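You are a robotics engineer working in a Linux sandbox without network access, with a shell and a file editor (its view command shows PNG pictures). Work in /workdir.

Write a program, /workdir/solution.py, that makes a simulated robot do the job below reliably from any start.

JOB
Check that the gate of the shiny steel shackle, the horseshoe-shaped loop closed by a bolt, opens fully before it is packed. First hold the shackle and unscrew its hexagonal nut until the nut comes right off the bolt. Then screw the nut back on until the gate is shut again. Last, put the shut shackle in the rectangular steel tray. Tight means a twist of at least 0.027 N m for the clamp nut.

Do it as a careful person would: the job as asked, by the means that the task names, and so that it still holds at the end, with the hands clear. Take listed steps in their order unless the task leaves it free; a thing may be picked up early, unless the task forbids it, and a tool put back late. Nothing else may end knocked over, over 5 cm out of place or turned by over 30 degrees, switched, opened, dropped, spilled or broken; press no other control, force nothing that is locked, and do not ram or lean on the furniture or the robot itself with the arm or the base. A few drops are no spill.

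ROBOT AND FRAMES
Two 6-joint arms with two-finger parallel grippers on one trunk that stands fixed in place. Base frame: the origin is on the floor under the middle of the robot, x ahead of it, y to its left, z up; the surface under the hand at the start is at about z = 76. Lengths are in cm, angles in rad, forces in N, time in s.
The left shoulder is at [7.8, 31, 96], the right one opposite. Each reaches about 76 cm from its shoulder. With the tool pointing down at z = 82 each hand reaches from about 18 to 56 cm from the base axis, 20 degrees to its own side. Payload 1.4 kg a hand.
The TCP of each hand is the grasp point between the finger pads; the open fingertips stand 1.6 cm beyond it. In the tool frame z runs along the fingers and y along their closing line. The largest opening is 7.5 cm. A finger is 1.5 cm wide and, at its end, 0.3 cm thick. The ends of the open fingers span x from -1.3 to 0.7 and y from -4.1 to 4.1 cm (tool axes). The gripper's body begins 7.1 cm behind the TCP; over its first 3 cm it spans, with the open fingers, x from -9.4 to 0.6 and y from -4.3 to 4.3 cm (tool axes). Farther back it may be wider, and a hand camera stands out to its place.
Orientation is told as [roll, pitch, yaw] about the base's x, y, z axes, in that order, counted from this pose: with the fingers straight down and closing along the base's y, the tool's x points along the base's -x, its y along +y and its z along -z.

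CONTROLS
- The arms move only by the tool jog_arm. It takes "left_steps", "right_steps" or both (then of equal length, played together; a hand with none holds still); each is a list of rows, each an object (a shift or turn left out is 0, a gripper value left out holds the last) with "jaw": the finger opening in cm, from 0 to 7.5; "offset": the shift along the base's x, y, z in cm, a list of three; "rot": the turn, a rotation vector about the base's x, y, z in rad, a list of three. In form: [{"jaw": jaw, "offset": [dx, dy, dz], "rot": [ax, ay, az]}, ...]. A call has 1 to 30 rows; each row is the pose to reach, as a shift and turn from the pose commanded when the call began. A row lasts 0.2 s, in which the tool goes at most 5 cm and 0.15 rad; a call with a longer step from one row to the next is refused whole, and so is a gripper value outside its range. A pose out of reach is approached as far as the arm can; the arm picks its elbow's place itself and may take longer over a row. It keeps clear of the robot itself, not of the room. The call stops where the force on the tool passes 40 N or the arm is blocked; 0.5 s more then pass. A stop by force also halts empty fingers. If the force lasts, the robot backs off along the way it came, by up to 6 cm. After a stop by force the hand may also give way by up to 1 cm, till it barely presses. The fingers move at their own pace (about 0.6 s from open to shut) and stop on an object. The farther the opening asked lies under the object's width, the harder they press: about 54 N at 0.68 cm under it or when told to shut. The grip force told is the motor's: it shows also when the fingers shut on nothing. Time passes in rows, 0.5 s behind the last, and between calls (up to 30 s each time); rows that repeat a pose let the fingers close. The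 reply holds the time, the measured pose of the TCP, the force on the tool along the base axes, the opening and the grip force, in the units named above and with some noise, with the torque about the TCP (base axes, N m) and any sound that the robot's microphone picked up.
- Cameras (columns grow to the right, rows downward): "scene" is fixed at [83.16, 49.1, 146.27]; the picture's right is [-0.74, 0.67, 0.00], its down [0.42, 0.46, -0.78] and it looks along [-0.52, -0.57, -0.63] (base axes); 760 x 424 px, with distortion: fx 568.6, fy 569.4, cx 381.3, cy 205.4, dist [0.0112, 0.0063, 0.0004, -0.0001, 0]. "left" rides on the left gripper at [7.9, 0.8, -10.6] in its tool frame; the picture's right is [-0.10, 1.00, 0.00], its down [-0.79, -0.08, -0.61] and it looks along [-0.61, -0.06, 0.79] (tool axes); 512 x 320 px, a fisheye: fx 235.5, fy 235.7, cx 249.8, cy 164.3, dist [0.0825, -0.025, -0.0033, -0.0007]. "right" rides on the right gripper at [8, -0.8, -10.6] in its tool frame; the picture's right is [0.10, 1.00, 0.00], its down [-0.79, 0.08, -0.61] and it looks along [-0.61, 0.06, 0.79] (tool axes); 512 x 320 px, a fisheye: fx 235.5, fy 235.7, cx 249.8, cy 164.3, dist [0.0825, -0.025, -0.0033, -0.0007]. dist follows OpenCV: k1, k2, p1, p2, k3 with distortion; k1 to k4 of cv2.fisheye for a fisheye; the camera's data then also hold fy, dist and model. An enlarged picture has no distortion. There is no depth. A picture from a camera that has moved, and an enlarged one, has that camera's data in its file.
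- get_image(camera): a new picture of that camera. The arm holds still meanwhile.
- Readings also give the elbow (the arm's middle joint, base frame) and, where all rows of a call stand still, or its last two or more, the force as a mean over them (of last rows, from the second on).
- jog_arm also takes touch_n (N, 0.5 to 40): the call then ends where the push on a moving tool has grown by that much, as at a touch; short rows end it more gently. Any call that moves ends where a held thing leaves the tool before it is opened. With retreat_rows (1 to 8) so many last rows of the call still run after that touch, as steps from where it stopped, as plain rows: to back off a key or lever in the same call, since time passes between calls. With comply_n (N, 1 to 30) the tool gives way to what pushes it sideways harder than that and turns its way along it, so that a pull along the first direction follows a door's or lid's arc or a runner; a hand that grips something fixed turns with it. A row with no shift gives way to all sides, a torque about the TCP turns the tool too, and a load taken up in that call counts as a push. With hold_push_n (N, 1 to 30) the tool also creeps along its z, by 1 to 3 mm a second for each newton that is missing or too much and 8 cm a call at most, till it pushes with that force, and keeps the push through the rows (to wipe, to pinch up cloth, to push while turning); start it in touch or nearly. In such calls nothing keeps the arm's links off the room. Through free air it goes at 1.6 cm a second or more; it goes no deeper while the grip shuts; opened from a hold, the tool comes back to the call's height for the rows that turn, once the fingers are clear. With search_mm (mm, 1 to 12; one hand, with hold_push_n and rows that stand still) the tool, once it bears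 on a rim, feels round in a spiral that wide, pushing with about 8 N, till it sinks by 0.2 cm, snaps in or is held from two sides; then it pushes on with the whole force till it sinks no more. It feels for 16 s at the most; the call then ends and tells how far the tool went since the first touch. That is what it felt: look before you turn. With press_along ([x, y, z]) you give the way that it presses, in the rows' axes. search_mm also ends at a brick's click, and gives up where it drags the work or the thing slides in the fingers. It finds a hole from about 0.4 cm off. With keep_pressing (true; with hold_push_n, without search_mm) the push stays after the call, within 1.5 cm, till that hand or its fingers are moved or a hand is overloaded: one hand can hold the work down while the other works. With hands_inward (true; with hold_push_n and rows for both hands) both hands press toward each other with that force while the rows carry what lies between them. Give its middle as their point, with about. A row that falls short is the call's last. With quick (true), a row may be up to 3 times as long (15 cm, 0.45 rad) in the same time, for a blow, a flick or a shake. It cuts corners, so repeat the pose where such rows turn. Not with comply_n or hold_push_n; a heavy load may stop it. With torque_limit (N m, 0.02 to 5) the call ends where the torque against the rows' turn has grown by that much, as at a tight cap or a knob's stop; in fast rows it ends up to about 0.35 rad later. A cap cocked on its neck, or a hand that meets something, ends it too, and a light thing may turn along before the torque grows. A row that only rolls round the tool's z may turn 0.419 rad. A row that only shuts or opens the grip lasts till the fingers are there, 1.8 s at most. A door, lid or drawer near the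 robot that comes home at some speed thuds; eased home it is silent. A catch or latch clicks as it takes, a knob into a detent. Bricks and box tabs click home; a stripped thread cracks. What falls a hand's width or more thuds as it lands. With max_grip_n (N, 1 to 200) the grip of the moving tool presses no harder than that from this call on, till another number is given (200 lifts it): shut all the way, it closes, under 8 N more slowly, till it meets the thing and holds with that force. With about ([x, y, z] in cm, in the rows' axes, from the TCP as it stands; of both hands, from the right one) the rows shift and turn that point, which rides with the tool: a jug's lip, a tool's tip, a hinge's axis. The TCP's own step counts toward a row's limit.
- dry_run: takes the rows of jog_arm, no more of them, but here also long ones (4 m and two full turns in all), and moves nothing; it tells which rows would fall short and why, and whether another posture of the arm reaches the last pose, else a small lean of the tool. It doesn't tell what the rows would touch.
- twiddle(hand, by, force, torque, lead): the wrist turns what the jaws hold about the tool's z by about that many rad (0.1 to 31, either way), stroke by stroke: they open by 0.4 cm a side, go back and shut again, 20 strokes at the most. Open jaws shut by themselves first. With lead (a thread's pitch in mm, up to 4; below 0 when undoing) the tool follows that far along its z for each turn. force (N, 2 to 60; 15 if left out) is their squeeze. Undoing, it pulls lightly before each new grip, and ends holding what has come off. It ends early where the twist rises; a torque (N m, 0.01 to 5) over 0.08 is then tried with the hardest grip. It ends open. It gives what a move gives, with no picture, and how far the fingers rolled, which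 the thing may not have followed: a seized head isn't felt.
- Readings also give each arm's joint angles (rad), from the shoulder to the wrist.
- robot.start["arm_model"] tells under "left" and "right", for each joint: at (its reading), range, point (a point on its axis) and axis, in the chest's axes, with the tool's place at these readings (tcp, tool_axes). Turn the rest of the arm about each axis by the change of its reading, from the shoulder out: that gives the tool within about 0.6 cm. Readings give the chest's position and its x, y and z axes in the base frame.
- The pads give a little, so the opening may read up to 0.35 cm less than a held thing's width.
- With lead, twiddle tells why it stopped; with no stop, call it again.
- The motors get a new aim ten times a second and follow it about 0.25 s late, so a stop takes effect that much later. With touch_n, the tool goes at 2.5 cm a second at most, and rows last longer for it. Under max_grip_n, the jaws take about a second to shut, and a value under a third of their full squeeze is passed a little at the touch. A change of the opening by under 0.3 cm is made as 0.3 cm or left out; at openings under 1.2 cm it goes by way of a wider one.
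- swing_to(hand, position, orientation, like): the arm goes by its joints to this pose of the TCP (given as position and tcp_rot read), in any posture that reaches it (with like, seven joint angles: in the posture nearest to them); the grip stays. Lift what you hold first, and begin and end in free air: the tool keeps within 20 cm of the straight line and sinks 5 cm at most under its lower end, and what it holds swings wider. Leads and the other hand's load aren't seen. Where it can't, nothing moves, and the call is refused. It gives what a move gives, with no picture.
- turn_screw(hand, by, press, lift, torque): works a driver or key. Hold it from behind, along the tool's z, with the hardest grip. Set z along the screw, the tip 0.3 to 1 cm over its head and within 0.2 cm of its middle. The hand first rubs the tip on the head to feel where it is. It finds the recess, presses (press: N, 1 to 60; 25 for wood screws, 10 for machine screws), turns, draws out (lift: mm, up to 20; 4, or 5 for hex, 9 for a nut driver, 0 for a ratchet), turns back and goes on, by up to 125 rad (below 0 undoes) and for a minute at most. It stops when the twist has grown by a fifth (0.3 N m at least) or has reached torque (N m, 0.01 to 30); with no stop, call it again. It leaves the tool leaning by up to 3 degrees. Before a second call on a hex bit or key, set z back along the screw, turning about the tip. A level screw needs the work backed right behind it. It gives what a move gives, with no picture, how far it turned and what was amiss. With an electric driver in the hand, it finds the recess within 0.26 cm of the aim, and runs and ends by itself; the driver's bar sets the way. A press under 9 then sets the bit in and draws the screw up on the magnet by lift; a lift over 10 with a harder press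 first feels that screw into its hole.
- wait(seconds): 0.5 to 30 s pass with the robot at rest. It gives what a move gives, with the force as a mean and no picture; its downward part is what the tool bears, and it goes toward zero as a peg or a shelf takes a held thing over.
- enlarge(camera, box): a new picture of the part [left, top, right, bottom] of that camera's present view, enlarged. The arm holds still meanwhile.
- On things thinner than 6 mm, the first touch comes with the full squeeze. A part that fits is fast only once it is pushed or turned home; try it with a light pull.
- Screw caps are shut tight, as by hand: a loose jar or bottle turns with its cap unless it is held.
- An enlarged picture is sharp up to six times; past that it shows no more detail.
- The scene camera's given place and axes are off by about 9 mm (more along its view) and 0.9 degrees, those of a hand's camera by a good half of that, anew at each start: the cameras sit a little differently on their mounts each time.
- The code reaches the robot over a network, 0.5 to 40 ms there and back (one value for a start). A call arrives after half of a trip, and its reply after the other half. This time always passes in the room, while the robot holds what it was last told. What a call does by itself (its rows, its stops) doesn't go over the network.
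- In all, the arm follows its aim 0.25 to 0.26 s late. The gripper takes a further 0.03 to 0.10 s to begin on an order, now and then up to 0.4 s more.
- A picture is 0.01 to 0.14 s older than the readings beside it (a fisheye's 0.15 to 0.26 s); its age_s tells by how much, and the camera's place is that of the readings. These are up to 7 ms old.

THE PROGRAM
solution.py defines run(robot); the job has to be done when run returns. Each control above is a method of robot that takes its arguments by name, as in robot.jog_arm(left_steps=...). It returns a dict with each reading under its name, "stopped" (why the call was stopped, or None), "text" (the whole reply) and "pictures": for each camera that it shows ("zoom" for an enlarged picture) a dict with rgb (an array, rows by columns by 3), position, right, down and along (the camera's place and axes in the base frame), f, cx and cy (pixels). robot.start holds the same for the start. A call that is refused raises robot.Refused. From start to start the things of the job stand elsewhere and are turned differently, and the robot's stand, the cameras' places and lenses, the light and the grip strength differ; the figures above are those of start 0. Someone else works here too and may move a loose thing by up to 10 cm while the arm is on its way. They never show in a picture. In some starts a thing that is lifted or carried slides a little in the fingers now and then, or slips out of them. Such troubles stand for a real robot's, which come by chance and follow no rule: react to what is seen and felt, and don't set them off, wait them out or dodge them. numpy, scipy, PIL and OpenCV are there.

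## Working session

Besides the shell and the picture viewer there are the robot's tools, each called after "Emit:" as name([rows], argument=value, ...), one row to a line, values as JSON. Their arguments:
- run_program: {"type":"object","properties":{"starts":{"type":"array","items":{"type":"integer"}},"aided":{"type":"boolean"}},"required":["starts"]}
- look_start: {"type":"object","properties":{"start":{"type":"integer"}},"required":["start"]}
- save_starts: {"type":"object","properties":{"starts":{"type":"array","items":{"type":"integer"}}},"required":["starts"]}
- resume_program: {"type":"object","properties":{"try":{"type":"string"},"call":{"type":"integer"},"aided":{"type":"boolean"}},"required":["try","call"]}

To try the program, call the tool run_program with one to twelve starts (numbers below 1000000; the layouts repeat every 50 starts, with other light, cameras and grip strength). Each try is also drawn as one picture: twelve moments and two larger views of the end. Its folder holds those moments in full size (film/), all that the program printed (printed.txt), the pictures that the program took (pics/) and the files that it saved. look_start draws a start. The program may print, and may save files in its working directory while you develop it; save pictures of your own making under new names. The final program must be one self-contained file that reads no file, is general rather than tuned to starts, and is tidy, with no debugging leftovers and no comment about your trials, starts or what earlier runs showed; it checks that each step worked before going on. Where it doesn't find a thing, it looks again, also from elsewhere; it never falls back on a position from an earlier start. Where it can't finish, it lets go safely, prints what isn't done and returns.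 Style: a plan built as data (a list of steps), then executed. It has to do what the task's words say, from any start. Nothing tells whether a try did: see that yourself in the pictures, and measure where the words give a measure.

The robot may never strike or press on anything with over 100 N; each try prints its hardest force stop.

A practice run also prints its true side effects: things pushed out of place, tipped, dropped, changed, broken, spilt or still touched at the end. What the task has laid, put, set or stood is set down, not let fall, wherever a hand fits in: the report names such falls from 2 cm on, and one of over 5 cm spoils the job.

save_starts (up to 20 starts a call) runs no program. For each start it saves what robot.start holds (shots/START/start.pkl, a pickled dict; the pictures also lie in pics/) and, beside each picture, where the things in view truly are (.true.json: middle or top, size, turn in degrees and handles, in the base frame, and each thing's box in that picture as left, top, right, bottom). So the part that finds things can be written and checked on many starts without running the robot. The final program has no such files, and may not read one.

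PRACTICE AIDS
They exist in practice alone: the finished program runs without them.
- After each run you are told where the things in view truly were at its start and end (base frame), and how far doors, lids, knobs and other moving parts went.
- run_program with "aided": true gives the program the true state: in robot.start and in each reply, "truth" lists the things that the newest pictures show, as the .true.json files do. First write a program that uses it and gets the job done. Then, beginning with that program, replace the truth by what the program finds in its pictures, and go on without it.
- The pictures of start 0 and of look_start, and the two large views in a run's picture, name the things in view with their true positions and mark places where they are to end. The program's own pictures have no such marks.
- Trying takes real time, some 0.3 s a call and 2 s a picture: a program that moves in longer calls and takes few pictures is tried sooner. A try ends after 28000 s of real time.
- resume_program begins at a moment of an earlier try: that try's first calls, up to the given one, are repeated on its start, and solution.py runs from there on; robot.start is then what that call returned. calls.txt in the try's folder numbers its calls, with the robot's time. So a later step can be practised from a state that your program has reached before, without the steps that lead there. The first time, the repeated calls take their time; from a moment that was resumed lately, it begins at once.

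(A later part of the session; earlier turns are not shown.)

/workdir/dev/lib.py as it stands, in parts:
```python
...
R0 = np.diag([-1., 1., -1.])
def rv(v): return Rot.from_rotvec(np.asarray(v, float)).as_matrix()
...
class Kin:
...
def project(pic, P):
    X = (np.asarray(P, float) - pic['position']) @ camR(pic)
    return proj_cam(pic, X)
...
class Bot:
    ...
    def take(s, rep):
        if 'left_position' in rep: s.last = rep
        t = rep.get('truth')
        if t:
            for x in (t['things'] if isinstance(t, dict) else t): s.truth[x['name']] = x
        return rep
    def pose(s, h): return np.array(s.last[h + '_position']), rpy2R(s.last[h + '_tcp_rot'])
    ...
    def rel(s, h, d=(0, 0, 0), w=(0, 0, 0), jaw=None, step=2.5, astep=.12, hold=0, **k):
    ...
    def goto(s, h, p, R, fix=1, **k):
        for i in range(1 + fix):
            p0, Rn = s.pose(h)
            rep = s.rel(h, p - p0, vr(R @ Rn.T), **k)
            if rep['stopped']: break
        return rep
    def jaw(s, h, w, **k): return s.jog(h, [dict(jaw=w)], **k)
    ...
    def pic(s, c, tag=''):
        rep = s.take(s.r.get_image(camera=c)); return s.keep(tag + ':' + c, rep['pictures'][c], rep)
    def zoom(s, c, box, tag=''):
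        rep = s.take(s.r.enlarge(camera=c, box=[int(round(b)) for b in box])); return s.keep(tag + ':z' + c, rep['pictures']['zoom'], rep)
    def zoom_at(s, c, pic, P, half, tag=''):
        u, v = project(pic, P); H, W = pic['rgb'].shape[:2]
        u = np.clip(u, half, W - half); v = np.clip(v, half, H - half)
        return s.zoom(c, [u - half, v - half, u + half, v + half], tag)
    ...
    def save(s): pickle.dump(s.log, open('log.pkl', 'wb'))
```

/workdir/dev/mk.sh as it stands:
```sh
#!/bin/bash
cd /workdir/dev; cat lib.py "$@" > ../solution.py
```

Emit:
run_program(starts=[1], aided=true)

```text
start 1: the program ran to its end; ended at 17 s after 26 calls; force stops 0; side effects: none; picture: runs/003_start1/film.png
truly, at the start (base frame, cm): gate clamp middle [57.1, 9.6, 77.4], turned 0.0 degrees; steel tray middle [41.8, -7.4, 78.0], turned -66.0 degrees; clamp nut middle [53.8, 7.5, 77.6], turned 0.0 degrees; rusty plate middle [46.9, -37.3, 76.1], turned -135.0 degrees; scrap plate middle [53.3, -30.9, 76.1], turned -135.0 degrees; angle iron middle [59.4, -25.3, 77.7], turned 126.0 degrees; stone chip middle [63.0, -23.3, 76.8], turned -104.0 degrees; stone chip middle [64.6, -19.9, 76.7], turned -78.0 degrees
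truly, at the end (base frame, cm): gate clamp middle [57.1, 9.6, 77.4], turned 0.0 degrees; steel tray middle [41.8, -7.4, 78.0], turned -66.0 degrees; clamp nut middle [53.8, 7.5, 77.6], turned 0.0 degrees; stone chip middle [75.5, -10.7, 76.4], turned 155.0 degrees; stone chip middle [70.9, -15.0, 76.3], turned -170.0 degrees; stone chip middle [64.6, -19.9, 76.7], turned -78.0 degrees; stone chip middle [63.0, -23.3, 76.8], turned -104.0 degrees; stone chip middle [87.2, 7.1, 76.3], turned 24.0 degrees; angle iron middle [59.4, -25.3, 77.7], turned 126.0 degrees; sheet offcut middle [88.7, 10.6, 76.1], turned -135.0 degrees; rusty plate middle [46.9, -37.3, 76.1], turned -135.0 degrees; stone chip middle [89.7, 6.2, 76.4], turned -77.0 degrees; stone chip middle [65.5, -26.3, 76.5], turned -125.0 degrees; scrap plate middle [53.3, -30.9, 76.1], turned -135.0 degrees; stone chip middle [92.9, 9.3, 76.6], turned -46.0 degrees; pliers middle [91.2, -16.3, 76.6], turned 158.0 degrees
truly, parts that move: pliers handle turns from 0 (shut) to 32 (open) degrees: 0 at the start, 0 to 0 on the way, 0 at the end
ct_force', 'right_moment', 'right_grip_width', 'right_grasp_force', 'right_joint angles', 'right_elbow', "left joints allow a turn about the tool's z of", 'chest position', 'chest axes', 'truth', 'pictures'] []
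fix t=8.7 l p=[54.94, 10.62, 84.08] r=[-0.496, -0.002, 1.569] F=[0.5, -0.8, -2.3] M=[-0.01, -0.06, -0.08] w=7.5 g=0.0
fix t=9.4 l p=[55.06, 10.61, 84.31] r=[-0.501, 0.0, 1.571] F=[2.4, -1.7, -1.4] M=[0.02, 0.02, -0.02] w=7.5 g=0.2
[55.1 10.6 84.4] [-0.5  -0.    1.57]
{'position': array([49.3 ,  2.7 , 93.26]), 'right': array([-0.873,  0.098, -0.477]), 'down': array([-0.225,  0.788,  0.573]), 'along': array([ 0.432,  0.608, -0.666]), 'f': 965.4, 'cx': -23.0, 'cy': 678.3, 'age_s': 0.155} (512, 512, 3)
(array([ 0.56 ,  0.833,  1.301,  0.574,  1.828, -1.067]), np.float64(0.00422922042380664))
clock: 15.6
left_position: [55.38, 8.76, 84.74]
left_tcp_rot: [0.471, -0.009, -1.55]
left_contact_force: [2.5, -0.8, -0.3]
left_moment: [-0.05, 0.05, 0.05]
left_grip_width: 7.5
left_grasp_force: 0.0
left_joint angles: [0.55, 0.855, 0.0, 1.232, 0.644, 1.812, -1.049]
left_elbow: [24.7, 18.49, 113.31]
right_position: [30.64, -14.11, 99.49]
right_tcp_rot: [0.005, -0.025, 0.002]
right_contact_force: [-0.6, -0.1, 0.0]
right_moment: [-0.01, 0.0, 0.0]
right_grip_width: 7.5
right_grasp_force: 0.2
right_joint angles: [0.504, 0.206, 0.0, 1.534, 1.377, 1.578, 0.503]
right_elbow: [12.5, -26.39, 121.8]
left joints allow a turn about the tool's z of: [0.873, -3.142]
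chest position: [-0.01, -0.0, 95.98]
chest axes: [[1.0, 0.0, 0.0], [0.0, 1.0, 0.0], [0.0, 0.0, 1.0]] ['stopped', 'text', 'clock', 'left_position', 'left_tcp_rot', 'left_contact_force', 'left_moment', 'left_grip_width', 'left_grasp_force', 'left_joint angles', 'left_elbow', 'right_position', 'right_tcp_rot', 'right_contact_force', 'right_moment', 'right_grip_width', 'right_grasp_force', 'right_joint angles', 'right_elbow', "left joints allow a turn about the tool's z of", 'chest position', 'chest axes', 'truth', 'pictures'] []
fix t=16.3 l p=[55.13, 8.68, 84.28] r=[0.494, 0.005, -1.571] F=[5.2, -2.9, -0.1] M=[0.0, 0.09, -0.04] w=7.5 g=0.0
fix t=17.0 l p=[55.05, 8.64, 84.4] r=[0.503, -0.002, -1.574] F=[1.7, -1.3, -0.8] M=[-0.02, 0.1, 0.03] w=7.5 g=0.1
[55.1  8.6 84.4] [ 0.5  -0.   -1.57]
{'position': array([50.69, 16.65, 94.08]), 'right': array([ 0.873, -0.1  ,  0.478]), 'down': array([-0.364, -0.785,  0.501]), 'along': array([ 0.325, -0.612, -0.721]), 'f': 1108.2, 'cx': 529.9, 'cy': 396.8, 'age_s': 0.161} (512, 512, 3)
```

```bash
cd /workdir/runs/003_start1; ls . pics film; cat calls.txt | cut -c1-150 | head -12; grep -E "^fix|^\[|^\(|^\{" printed.txt | cut -c1-400
cat > /workdir/dev/mont.py <<'E'
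import sys,pickle,numpy as np,cv2
def mont(ims,out,cols=3,size=None,labels=None):
    if size: ims=[cv2.resize(i,(size,int(size*i.shape[0]/i.shape[1])),interpolation=cv2.INTER_AREA) for i in ims]
    H=max(i.shape[0] for i in ims);W=max(i.shape[1] for i in ims)
    M=np.zeros((H*-(-len(ims)//cols),W*min(cols,len(ims)),3),np.uint8)
    for k,i in enumerate(ims):
        i=np.ascontiguousarray(i)
        if labels: i=i.copy();cv2.putText(i,str(labels[k]),(4,16),0,.5,(255,255,0),1)
        M[H*(k//cols):H*(k//cols)+i.shape[0],W*(k%cols):W*(k%cols)+i.shape[1]]=i
    cv2.imwrite(out,M[...,::-1])
if __name__=='__main__':
    import glob
    L=pickle.load(open(glob.glob(f'/workdir/runs/{sys.argv[1]}*/log.pkl')[0],'rb'))
    sel=sys.argv[2]
    idx=[i for i,l in enumerate(L) if sel in l['tag']] if not sel[0].isdigit() else list(map(int,sel.split(',')))
    mont([L[i]['pic']['rgb'] for i in idx],'/workdir/pics/m.png',int(sys.argv[3]) if len(sys.argv)>3 else 3,int(sys.argv[4]) if len(sys.argv)>4 else 512,[f"{i} {L[i]['tag']}" for i in idx])
E
python3 /workdir/dev/mont.py 003 :z 4 480
```

```text
.:
calls.txt
film
film.png
log.pkl
pics
printed.txt
solution.py

film:
00_0s.png
01_0s.png
02_0s.png
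03_5s.png
04_5s.png
05_10s.png
06_10s.png
07_16s.png
08_16s.png
09_17s.png
10_17s.png
11_17s.png

pics:
000_left.json
000_left.png
000_right.json
000_right.png
000_scene.json
000_scene.png
001_scene.json
001_scene.png
002_zoom.json
002_zoom.png
006_left.json
006_left.png
007_zoom.json
007_zoom.png
008_zoom.json
008_zoom.png
009_scene.json
009_scene.png
010_zoom.json
010_zoom.png
014_left.json
014_left.png
015_zoom.json
015_zoom.png
016_zoom.json
016_zoom.png
017_scene.json
017_scene.png
018_zoom.json
018_zoom.png
023_left.json
023_left.png
024_zoom.json
024_zoom.png
025_zoom.json
025_zoom.png
026_scene.json
026_scene.png
027_zoom.json
027_zoom.png
1 0.0 s get_image
2 0.1 s enlarge
3 3.0 s jog_arm
4 3.8 s jog_arm
5 4.5 s jog_arm
6 4.5 s get_image
7 4.5 s enlarge
8 4.6 s enlarge
9 4.6 s get_image
10 4.6 s enlarge
11 8.0 s jog_arm
12 8.7 s jog_arm
[{'name': 'gate clamp', 'centre': [57.1, 9.6, 77.4], 'size': [9.8, 3.1, 6.6], 'yaw': 0.0, 'tilt': 90, 'foot_top_z': [75.5, 79.2]}, {'name': 'steel tray', 'centre': [41.8, -7.4, 78.0], 'size': [26.0, 18.0, 4.0], 'yaw': -66.0, 'tilt': 0, 'foot_top_z': [76.0, 80.0]}, {'name': 'clamp nut', 'centre': [53.8, 7.5, 77.6], 'size': [1.7, 1.7, 0.7], 'yaw': 0.0, 'tilt': 90, 'foot_top_z': [76.7, 78.5]}, {'name
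{'position': array([ 95.96, -37.99, 131.78]), 'right': array([0.561, 0.828, 0.   ]), 'down': array([ 0.434, -0.294, -0.852]), 'along': array([-0.705,  0.478, -0.524]), 'f': 2453.9, 'cx': -167.9, 'cy': -272.4, 'age_s': 0.123} (422, 760, 3)
(array([0.427, 0.841, 1.191, 0.696, 1.752, 0.389]), np.float64(0.0006386689252849742))
fix t=3.8 l p=[54.16, 9.67, 84.44] r=[0.007, -0.448, -0.003] F=[-7.9, 4.3, 0.3] M=[-0.03, 0.12, -0.02] w=7.5 g=0.0
fix t=4.5 l p=[54.55, 9.46, 84.53] r=[-0.003, -0.466, 0.002] F=[3.5, -0.9, 0.7] M=[0.04, 0.07, 0.0] w=7.5 g=0.0
[54.1  9.6 84.4] [ 0.   -0.45  0.  ]
{'position': array([42.69, 10.29, 90.44]), 'right': array([0.088, 0.995, 0.04 ]), 'down': array([ 0.428, -0.074,  0.901]), 'along': array([ 0.899, -0.062, -0.433]), 'f': 990.9, 'cx': 416.8, 'cy': 699.9, 'age_s': 0.161} (512, 512, 3)
(array([0.35 , 0.648, 1.634, 0.385, 1.736, 1.88 ]), np.float64(0.0007145744708215958))
fix t=8.7 l p=[54.94, 10.62, 84.08] r=[-0.496, -0.002, 1.569] F=[0.5, -0.8, -2.3] M=[-0.01, -0.06, -0.08] w=7.5 g=0.0
fix t=9.4 l p=[55.06, 10.61, 84.31] r=[-0.501, 0.0, 1.571] F=[2.4, -1.7, -1.4] M=[0.02, 0.02, -0.02] w=7.5 g=0.2
[55.1 10.6 84.4] [-0.5  -0.    1.57]
{'position': array([49.3 ,  2.7 , 93.26]), 'right': array([-0.873,  0.098, -0.477]), 'down': array([-0.225,  0.788,  0.573]), 'along': array([ 0.432,  0.608, -0.666]), 'f': 965.4, 'cx': -23.0, 'cy': 678.3, 'age_s': 0.155} (512, 512, 3)
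(array([ 0.56 ,  0.833,  1.301,  0.574,  1.828, -1.067]), np.float64(0.00422922042380664))
fix t=16.3 l p=[55.13, 8.68, 84.28] r=[0.494, 0.005, -1.571] F=[5.2, -2.9, -0.1] M=[0.0, 0.09, -0.04] w=7.5 g=0.0
fix t=17.0 l p=[55.05, 8.64, 84.4] r=[0.503, -0.002, -1.574] F=[1.7, -1.3, -0.8] M=[-0.02, 0.1, 0.03] w=7.5 g=0.1
[55.1  8.6 84.4] [ 0.5  -0.   -1.57]
{'position': array([50.69, 16.65, 94.08]), 'right': array([ 0.873, -0.1  ,  0.478]), 'down': array([-0.364, -0.785,  0.501]), 'along': array([ 0.325, -0.612, -0.721]), 'f': 1108.2, 'cx': 529.9, 'cy': 396.8, 'age_s': 0.161} (512, 512, 3)
```

View /workdir/pics/m.png

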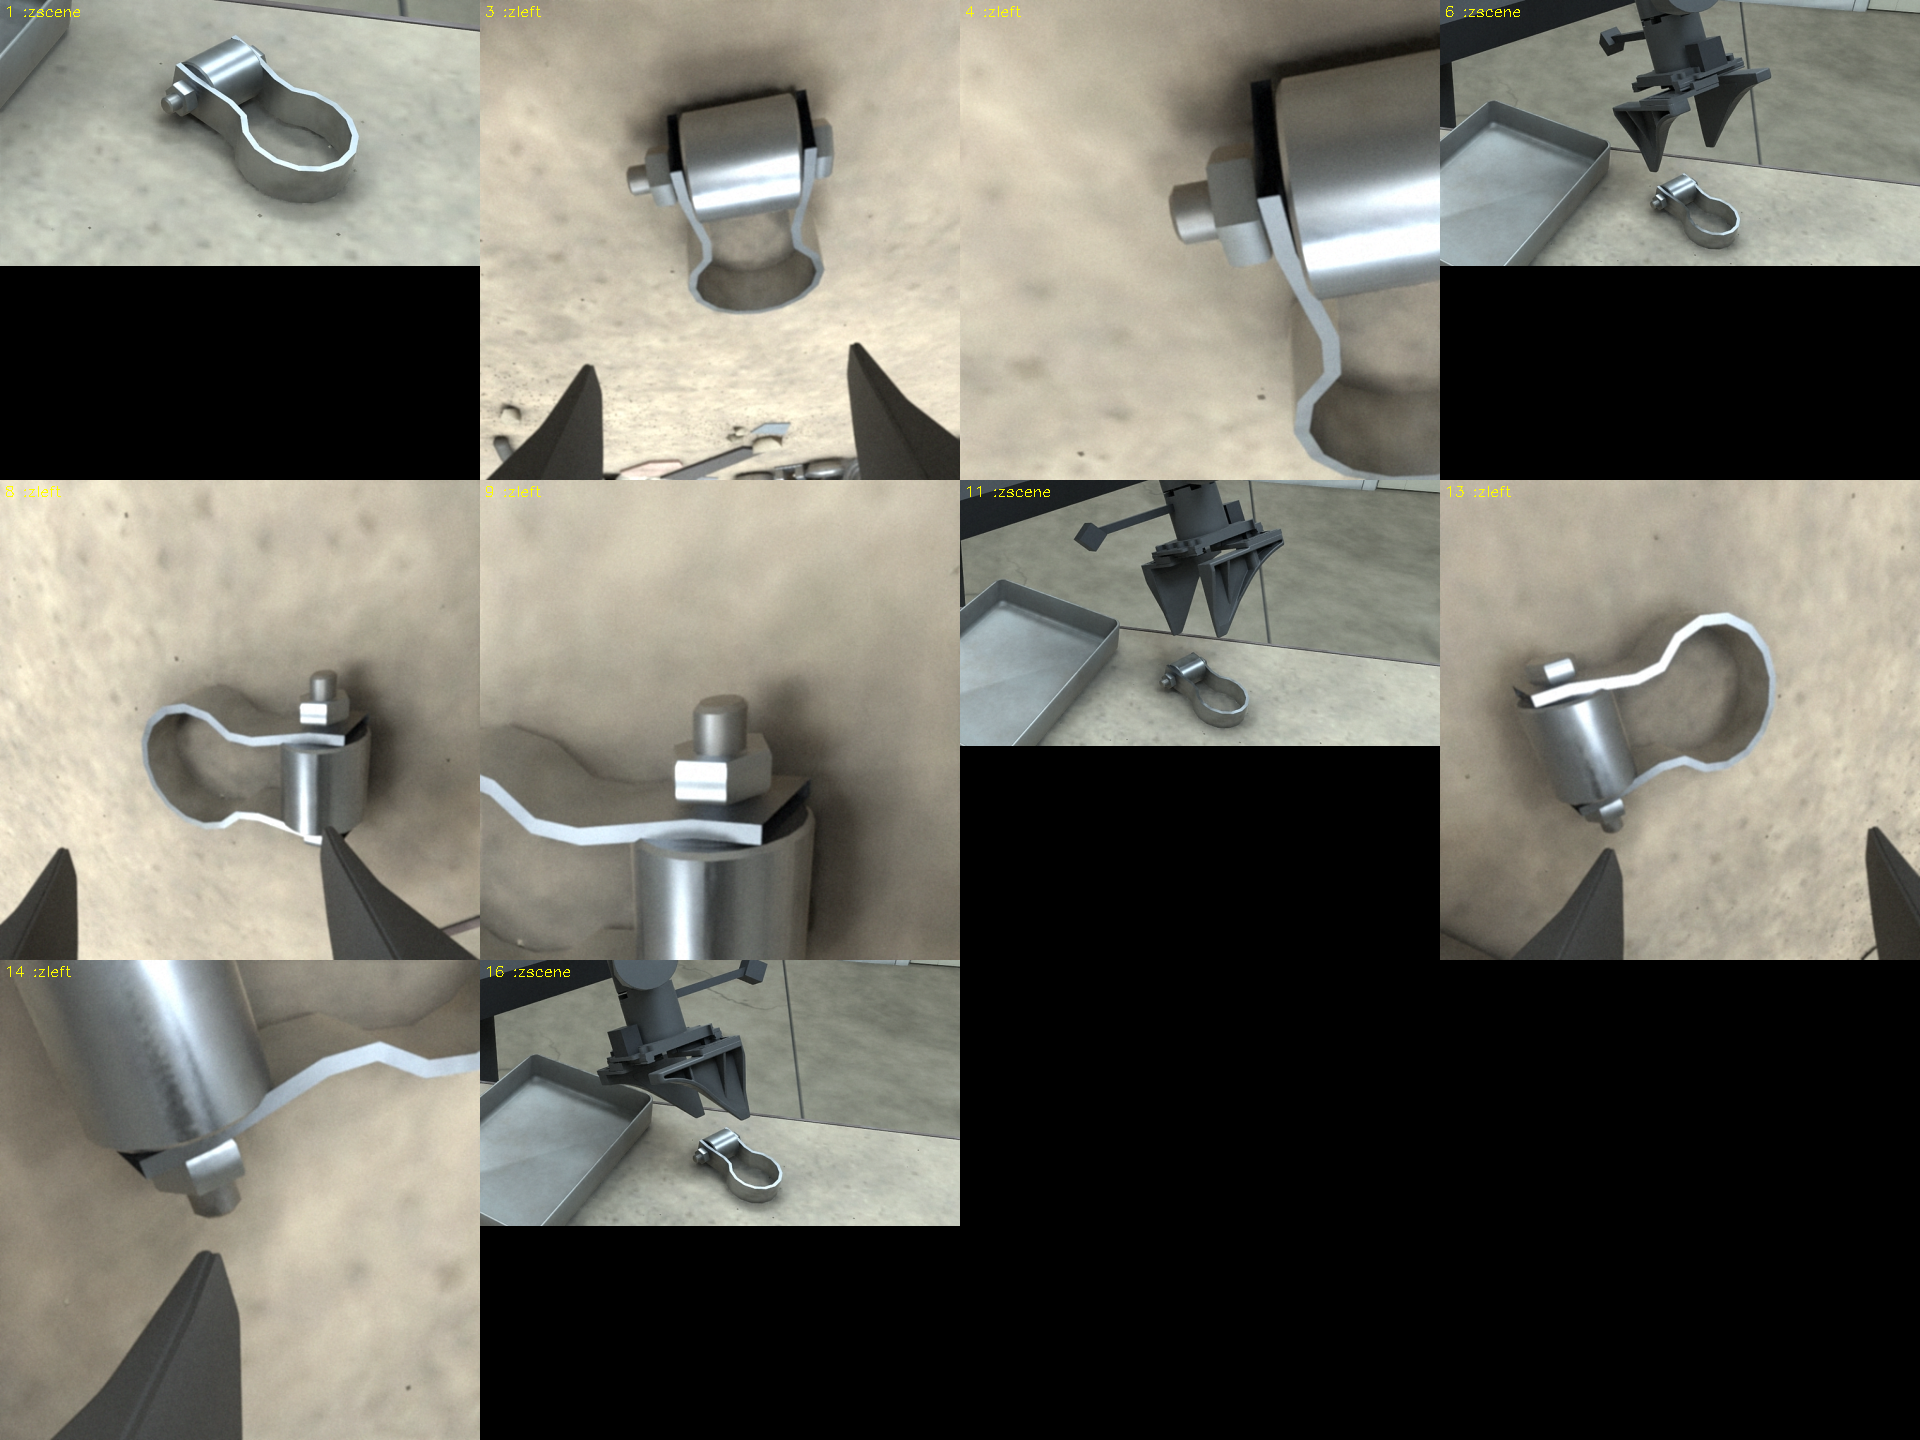

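```bash
cd /workdir/dev; cat > rect.py <<'E'
from lib import *
L=pickle.load(open('../runs/003_start1/log.pkl','rb'))
p=L[1]['pic']
S=110
xs=51+np.arange(13*S)/S; ys=14-np.arange(9*S)/S
X,Y=np.meshgrid(xs,ys); P=np.stack([X,Y,np.full_like(X,78.6)],-1)
uv=project(p,P).astype(np.float32)
im=cv2.remap(p['rgb'],uv[...,0],uv[...,1],cv2.INTER_CUBIC)
for i in range(13): cv2.line(im,(i*S,0),(i*S,9*S),(255,255,0),1); cv2.putText(im,str(51+i),(i*S+2,12),0,.45,(255,0,0))
for i in range(9): cv2.line(im,(0,i*S),(13*S,i*S),(255,255,0),1); cv2.putText(im,str(14-i),(2,i*S+24),0,.45,(255,0,0))
cv2.imwrite('../pics/m.png',im[...,::-1])
a=cv2.resize(L[13]['pic']['rgb'][120:400,60:380],None,fx=3,fy=3,interpolation=cv2.INTER_CUBIC)
b=cv2.resize(L[8]['pic']['rgb'][160:440,120:440],None,fx=3,fy=3,interpolation=cv2.INTER_CUBIC)
cv2.imwrite('../pics/m2.png',np.hstack([a,b])[...,::-1])
E
python3 rect.py
```

```text
(no output)
```

View /workdir/pics/m.png

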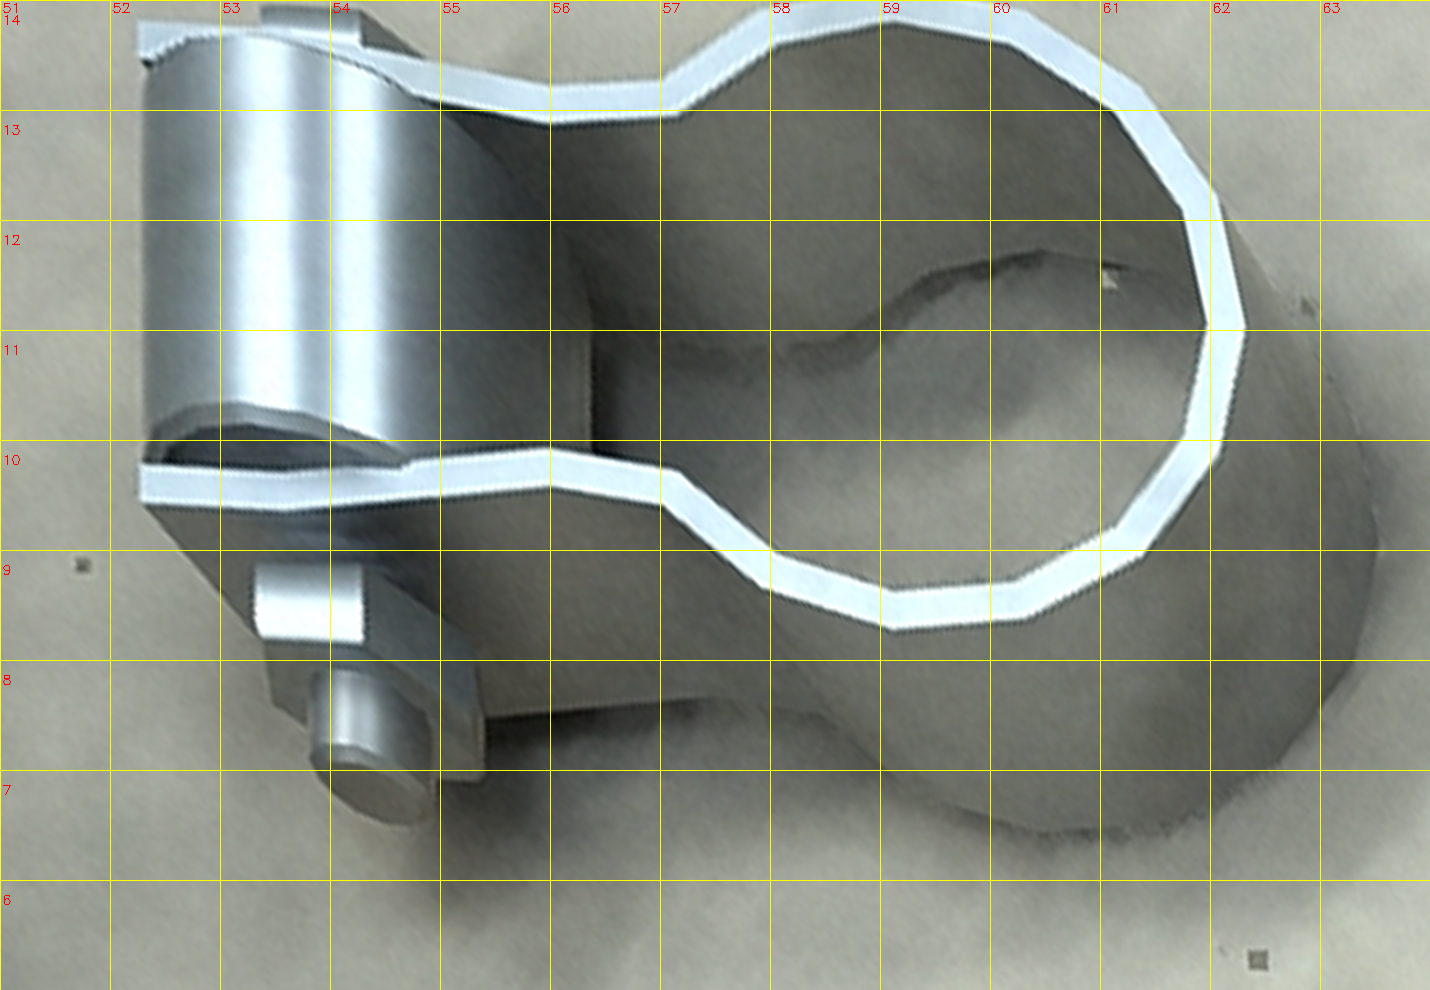

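View /workdir/pics/m2.png

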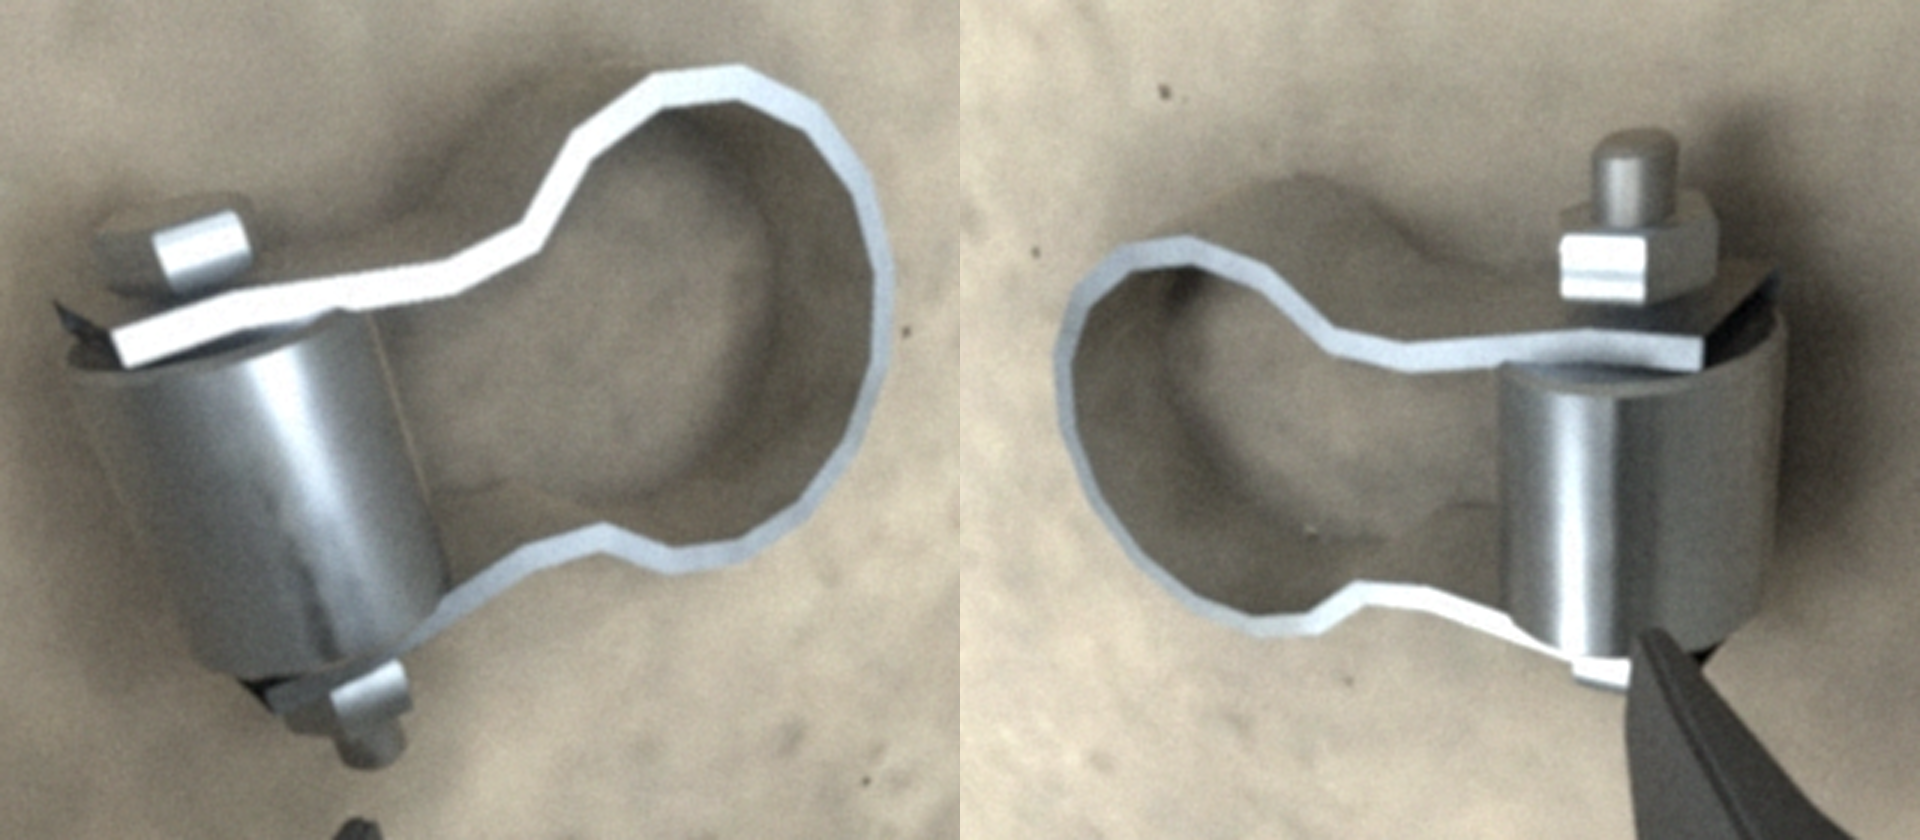

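```bash
cd /workdir/dev; cat > e2.py <<'E'
def run(robot):
    b = Bot(robot); K = {h: Kin(robot.start, h) for h in ('left', 'right')}
    c = np.array(b.truth['gate clamp']['centre'])
    out = open('out.txt', 'w')
    try:
        sc = robot.start['pictures']['scene']; u, v = project(sc, c)
        b.zoom('scene', [u - 64, min(v, 386) - 38, u + 64, min(v, 386) + 38], 'sh')
        for h, yaw, tilt, off in [('left', -.3, .45, [-3, 0, 12]), ('right', .6, .55, [-3, -3, 12])]:
            p0, R0_ = b.pose(h)
            R = rv([0, 0, yaw]) @ rv([0, -tilt, 0]) @ R0
            b.goto(h, c + off, R, fix=0, hold=2)
            p = b.pic(h, 'full'); b.zoom_at(h, p, c, 80, 'sh')
            b.rel(h, [3, -12 if h == 'left' else -8, 0])
            for w in (7.5, 4, 1.5, 0):
                b.jaw(h, w); b.take(robot.wait(seconds=.5))
                b.zoom(h, [150, 110, 350, 235], 'f%s' % w)
            b.jaw(h, 7.5)
            b.goto(h, p0 + [0, 0, 3], R0_, fix=0)
    finally:
        b.save()
E
./mk.sh e2.py
```

```text
(no output)
```

Emit:
run_program(starts=[0,2,7,14,15,18], aided=true)

```text
start 0: the program ran to its end; ended at 37 s after 37 calls; force stops 0; side effects: none; picture: runs/004_start0/film.png
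truly, at the start (base frame, cm): gate clamp middle [53.5, 6.1, 77.4], turned 0.0 degrees; steel tray middle [36.2, -14.1, 78.0], turned 22.0 degrees; rusty plate middle [43.4, -40.9, 76.1], turned -135.0 degrees; scrap plate middle [49.8, -34.4, 76.1], turned -135.0 degrees; angle iron middle [55.9, -28.8, 77.7], turned 126.0 degrees; clamp nut middle [50.2, 3.9, 77.6], turned 0.0 degrees; stone chip middle [59.4, -26.8, 76.8], turned -104.0 degrees; stone chip middle [61.0, -23.5, 76.7], turned -78.0 degrees; stone chip middle [62.0, -29.8, 76.5], turned -125.0 degrees; stone chip middle [63.7, -23.8, 76.4], turned -62.0 degrees; stone chip middle [63.9, -27.3, 76.3], turned -29.0 degrees; cement flake middle [59.6, -38.4, 76.2], turned -46.0 degrees
truly, at the end (base frame, cm): gate clamp middle [53.5, 6.1, 77.4], turned 0.0 degrees; steel tray middle [36.2, -14.1, 78.0], turned 22.0 degrees; rusty plate middle [43.4, -40.9, 76.1], turned -135.0 degrees; scrap plate middle [49.8, -34.4, 76.1], turned -135.0 degrees; angle iron middle [55.9, -28.8, 77.7], turned 126.0 degrees; clamp nut middle [50.2, 3.9, 77.6], turned 0.0 degrees; stone chip middle [59.4, -26.8, 76.8], turned -104.0 degrees; stone chip middle [61.0, -23.5, 76.7], turned -78.0 degrees; stone chip middle [62.0, -29.8, 76.5], turned -125.0 degrees; stone chip middle [63.7, -23.8, 76.4], turned -62.0 degrees

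start 2: the program ran to its end; ended at 37 s after 37 calls; force stops 0; side effects: none; picture: runs/004_start2/film.png
truly, at the start (base frame, cm): gate clamp middle [57.1, 2.6, 77.4], turned 0.0 degrees; steel tray middle [40.0, -14.9, 78.0], turned -113.0 degrees; rusty plate middle [46.9, -44.4, 76.1], turned -135.0 degrees; scrap plate middle [53.3, -38.0, 76.1], turned -135.0 degrees; angle iron middle [59.4, -32.4, 77.7], turned 126.0 degrees; clamp nut middle [53.8, 0.4, 77.6], turned 0.0 degrees; stone chip middle [63.0, -30.4, 76.8], turned -104.0 degrees; stone chip middle [64.6, -27.0, 76.7], turned -78.0 degrees; stone chip middle [65.5, -33.4, 76.5], turned -125.0 degrees; stone chip middle [67.2, -27.3, 76.4], turned -62.0 degrees; stone chip middle [67.4, -30.8, 76.3], turned -29.0 degrees; stone chip middle [68.6, -35.3, 76.4], turned -41.0 degrees; cement flake middle [59.8, -49.2, 76.1], turned -5.0 degrees; stone chip middle [70.9, -22.1, 76.3], turned -170.0 degrees; stone chip middle [70.4, -30.9, 76.3], turned -46.0 degrees; cement flake middle [58.4, -51.3, 76.2], turned -32.0 degrees
truly, at the end (base frame, cm): gate clamp middle [57.1, 2.6, 77.4], turned 0.0 degrees; steel tray middle [40.0, -14.9, 78.0], turned -113.0 degrees; rusty plate middle [46.9, -44.4, 76.1], turned -135.0 degrees; scrap plate middle [53.3, -38.0, 76.1], turned -135.0 degrees; angle iron middle [59.4, -32.4, 77.7], turned 126.0 degrees; clamp nut middle [53.8, 0.4, 77.6], turned 0.0 degrees; stone chip middle [63.0, -30.4, 76.8], turned -104.0 degrees; stone chip middle [64.6, -27.0, 76.7], turned -78.0 degrees; stone chip middle [65.5, -33.4, 76.5], turned -125.0 degrees; stone chip middle [67.2, -27.3, 76.4], turned -62.0 degrees; stone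 chip middle [67.4, -30.8, 76.3], turned -29.0 degrees

start 7: the program ran to its end; ended at 36 s after 37 calls; force stops 0; side effects: none; picture: runs/004_start7/film.png
truly, at the start (base frame, cm): gate clamp middle [53.5, 6.1, 77.4], turned 0.0 degrees; steel tray middle [35.4, -13.1, 78.0], turned -84.0 degrees; rusty plate middle [43.4, -40.9, 76.1], turned -135.0 degrees; scrap plate middle [49.8, -34.4, 76.1], turned -135.0 degrees; clamp nut middle [50.2, 3.9, 77.6], turned 0.0 degrees; angle iron middle [55.9, -28.8, 77.7], turned 126.0 degrees; stone chip middle [59.4, -26.8, 76.8], turned -104.0 degrees; stone chip middle [61.0, -23.5, 76.7], turned -78.0 degrees; stone chip middle [62.0, -29.8, 76.5], turned -125.0 degrees; cement flake middle [59.6, -38.4, 76.2], turned -46.0 degrees; stone chip middle [67.3, -18.6, 76.3], turned -170.0 degrees
truly, at the end (base frame, cm): gate clamp middle [53.5, 6.1, 77.4], turned 0.0 degrees; steel tray middle [35.4, -13.1, 78.0], turned -84.0 degrees; clamp nut middle [50.2, 3.9, 77.6], turned 0.0 degrees; rusty plate middle [43.4, -40.9, 76.1], turned -135.0 degrees; scrap plate middle [49.8, -34.4, 76.1], turned -135.0 degrees; angle iron middle [55.9, -28.8, 77.7], turned 126.0 degrees; stone chip middle [59.4, -26.8, 76.8], turned -104.0 degrees; stone chip middle [61.0, -23.5, 76.7], turned -78.0 degrees; stone chip middle [62.0, -29.8, 76.5], turned -125.0 degrees

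start 14: the program ran to its end; ended at 37 s after 37 calls; force stops 0; side effects: none; picture: runs/004_start14/film.png
truly, at the start (base frame, cm): gate clamp middle [57.1, 9.6, 77.4], turned 0.0 degrees; steel tray middle [34.4, -14.9, 78.0], turned -156.0 degrees; rusty plate middle [46.9, -37.3, 76.1], turned -135.0 degrees; scrap plate middle [53.3, -30.9, 76.1], turned -135.0 degrees; clamp nut middle [53.8, 7.5, 77.6], turned 0.0 degrees; angle iron middle [59.4, -25.3, 77.7], turned 126.0 degrees; stone chip middle [63.0, -23.3, 76.8], turned -104.0 degrees; stone chip middle [64.6, -19.9, 76.7], turned -78.0 degrees; stone chip middle [65.5, -26.3, 76.5], turned -125.0 degrees
truly, at the end (base frame, cm): gate clamp middle [57.1, 9.6, 77.4], turned 0.0 degrees; steel tray middle [34.4, -14.9, 78.0], turned -156.0 degrees; rusty plate middle [46.9, -37.3, 76.1], turned -135.0 degrees; scrap plate middle [53.3, -30.9, 76.1], turned -135.0 degrees; clamp nut middle [53.8, 7.5, 77.6], turned 0.0 degrees; angle iron middle [59.4, -25.3, 77.7], turned 126.0 degrees; stone chip middle [63.0, -23.3, 76.8], turned -104.0 degrees; stone chip middle [64.6, -19.9, 76.7], turned -78.0 degrees

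start 15: the program ran to its end; ended at 38 s after 37 calls; force stops 0; side effects: none; picture: runs/004_start15/film.png
truly, at the start (base frame, cm): gate clamp middle [53.5, 13.2, 77.4], turned 0.0 degrees; steel tray middle [36.2, -9.9, 78.0], turned -133.0 degrees; rusty plate middle [43.4, -33.8, 76.1], turned -135.0 degrees; scrap plate middle [49.8, -27.4, 76.1], turned -135.0 degrees; angle iron middle [55.8, -21.8, 77.7], turned 126.0 degrees; stone chip middle [59.4, -19.8, 76.8], turned -104.0 degrees; clamp nut middle [50.2, 11.0, 77.6], turned 0.0 degrees; stone chip middle [61.0, -16.4, 76.7], turned -78.0 degrees; stone chip middle [62.0, -22.8, 76.5], turned -125.0 degrees; stone chip middle [63.7, -16.7, 76.4], turned -62.0 degrees; stone chip middle [63.9, -20.2, 76.3], turned -29.0 degrees; cement flake middle [59.6, -31.3, 76.2], turned -46.0 degrees; cement flake middle [47.0, -44.1, 76.2], turned -16.0 degrees; stone chip middle [65.0, -24.7, 76.4], turned -41.0 degrees; cement flake middle [56.2, -38.6, 76.1], turned -5.0 degrees; stone chip middle [66.9, -20.3, 76.3], turned -46.0 degrees
truly, at the end (base frame, cm): gate clamp middle [53.5, 13.2, 77.4], turned 0.0 degrees; steel tray middle [36.2, -9.9, 78.0], turned -133.0 degrees; rusty plate middle [43.4, -33.8, 76.1], turned -135.0 degrees; scrap plate middle [49.8, -27.4, 76.1], turned -135.0 degrees; angle iron middle [55.8, -21.8, 77.7], turned 126.0 degrees; stone chip middle [59.4, -19.8, 76.8], turned -104.0 degrees; clamp nut middle [50.2, 11.0, 77.6], turned 0.0 degrees; stone chip middle [61.0, -16.4, 76.7], turned -78.0 degrees; stone chip middle [62.0, -22.8, 76.5], turned -125.0 degrees; stone chip middle [63.7, -16.7, 76.4], turned -62.0 degrees; stone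 chip middle [63.9, -20.2, 76.3], turned -29.0 degrees; cement flake middle [59.6, -31.3, 76.2], turned -46.0 degrees; cement flake middle [47.0, -44.1, 76.2], turned -16.0 degrees; stone chip middle [65.0, -24.7, 76.4], turned -41.0 degrees; cement flake middle [56.2, -38.6, 76.1], turned -5.0 degrees; stone chip middle [66.9, -20.3, 76.3], turned -46.0 degrees

start 18: the program ran to its end; ended at 33 s after 37 calls; force stops 0; side effects: none; picture: runs/004_start18/film.png
truly, at the start (base frame, cm): gate clamp middle [53.5, 6.1, 77.4], turned 0.0 degrees; steel tray middle [35.7, -13.5, 78.0], turned -148.0 degrees; clamp nut middle [50.2, 3.9, 77.6], turned 0.0 degrees; rusty plate middle [43.4, -40.9, 76.1], turned -135.0 degrees; scrap plate middle [49.8, -34.5, 76.1], turned -135.0 degrees; angle iron middle [55.8, -28.9, 77.7], turned 126.0 degrees; stone chip middle [59.4, -26.9, 76.8], turned -104.0 degrees; stone chip middle [61.0, -23.5, 76.7], turned -78.0 degrees; stone chip middle [61.9, -29.9, 76.5], turned -125.0 degrees
truly, at the end (base frame, cm): gate clamp middle [53.5, 6.1, 77.4], turned 0.0 degrees; steel tray middle [35.7, -13.5, 78.0], turned -148.0 degrees; clamp nut middle [50.2, 3.9, 77.6], turned 0.0 degrees; rusty plate middle [43.4, -40.9, 76.1], turned -135.0 degrees; scrap plate middle [49.8, -34.5, 76.1], turned -135.0 degrees; angle iron middle [55.8, -28.9, 77.7], turned 126.0 degrees; stone chip middle [59.4, -26.9, 76.8], turned -104.0 degrees; stone chip middle [61.0, -23.5, 76.7], turned -78.0 degrees; stone chip middle [63.7, -23.8, 76.4], turned -62.0 degrees; stone chip middle [61.9, -29.9, 76.5], turned -125.0 degrees
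```

```bash
cd /workdir/dev; python3 mont.py 004_start7 1,2,3,4,5,6,8,11,12 3 600
```

```text
(no output)
```

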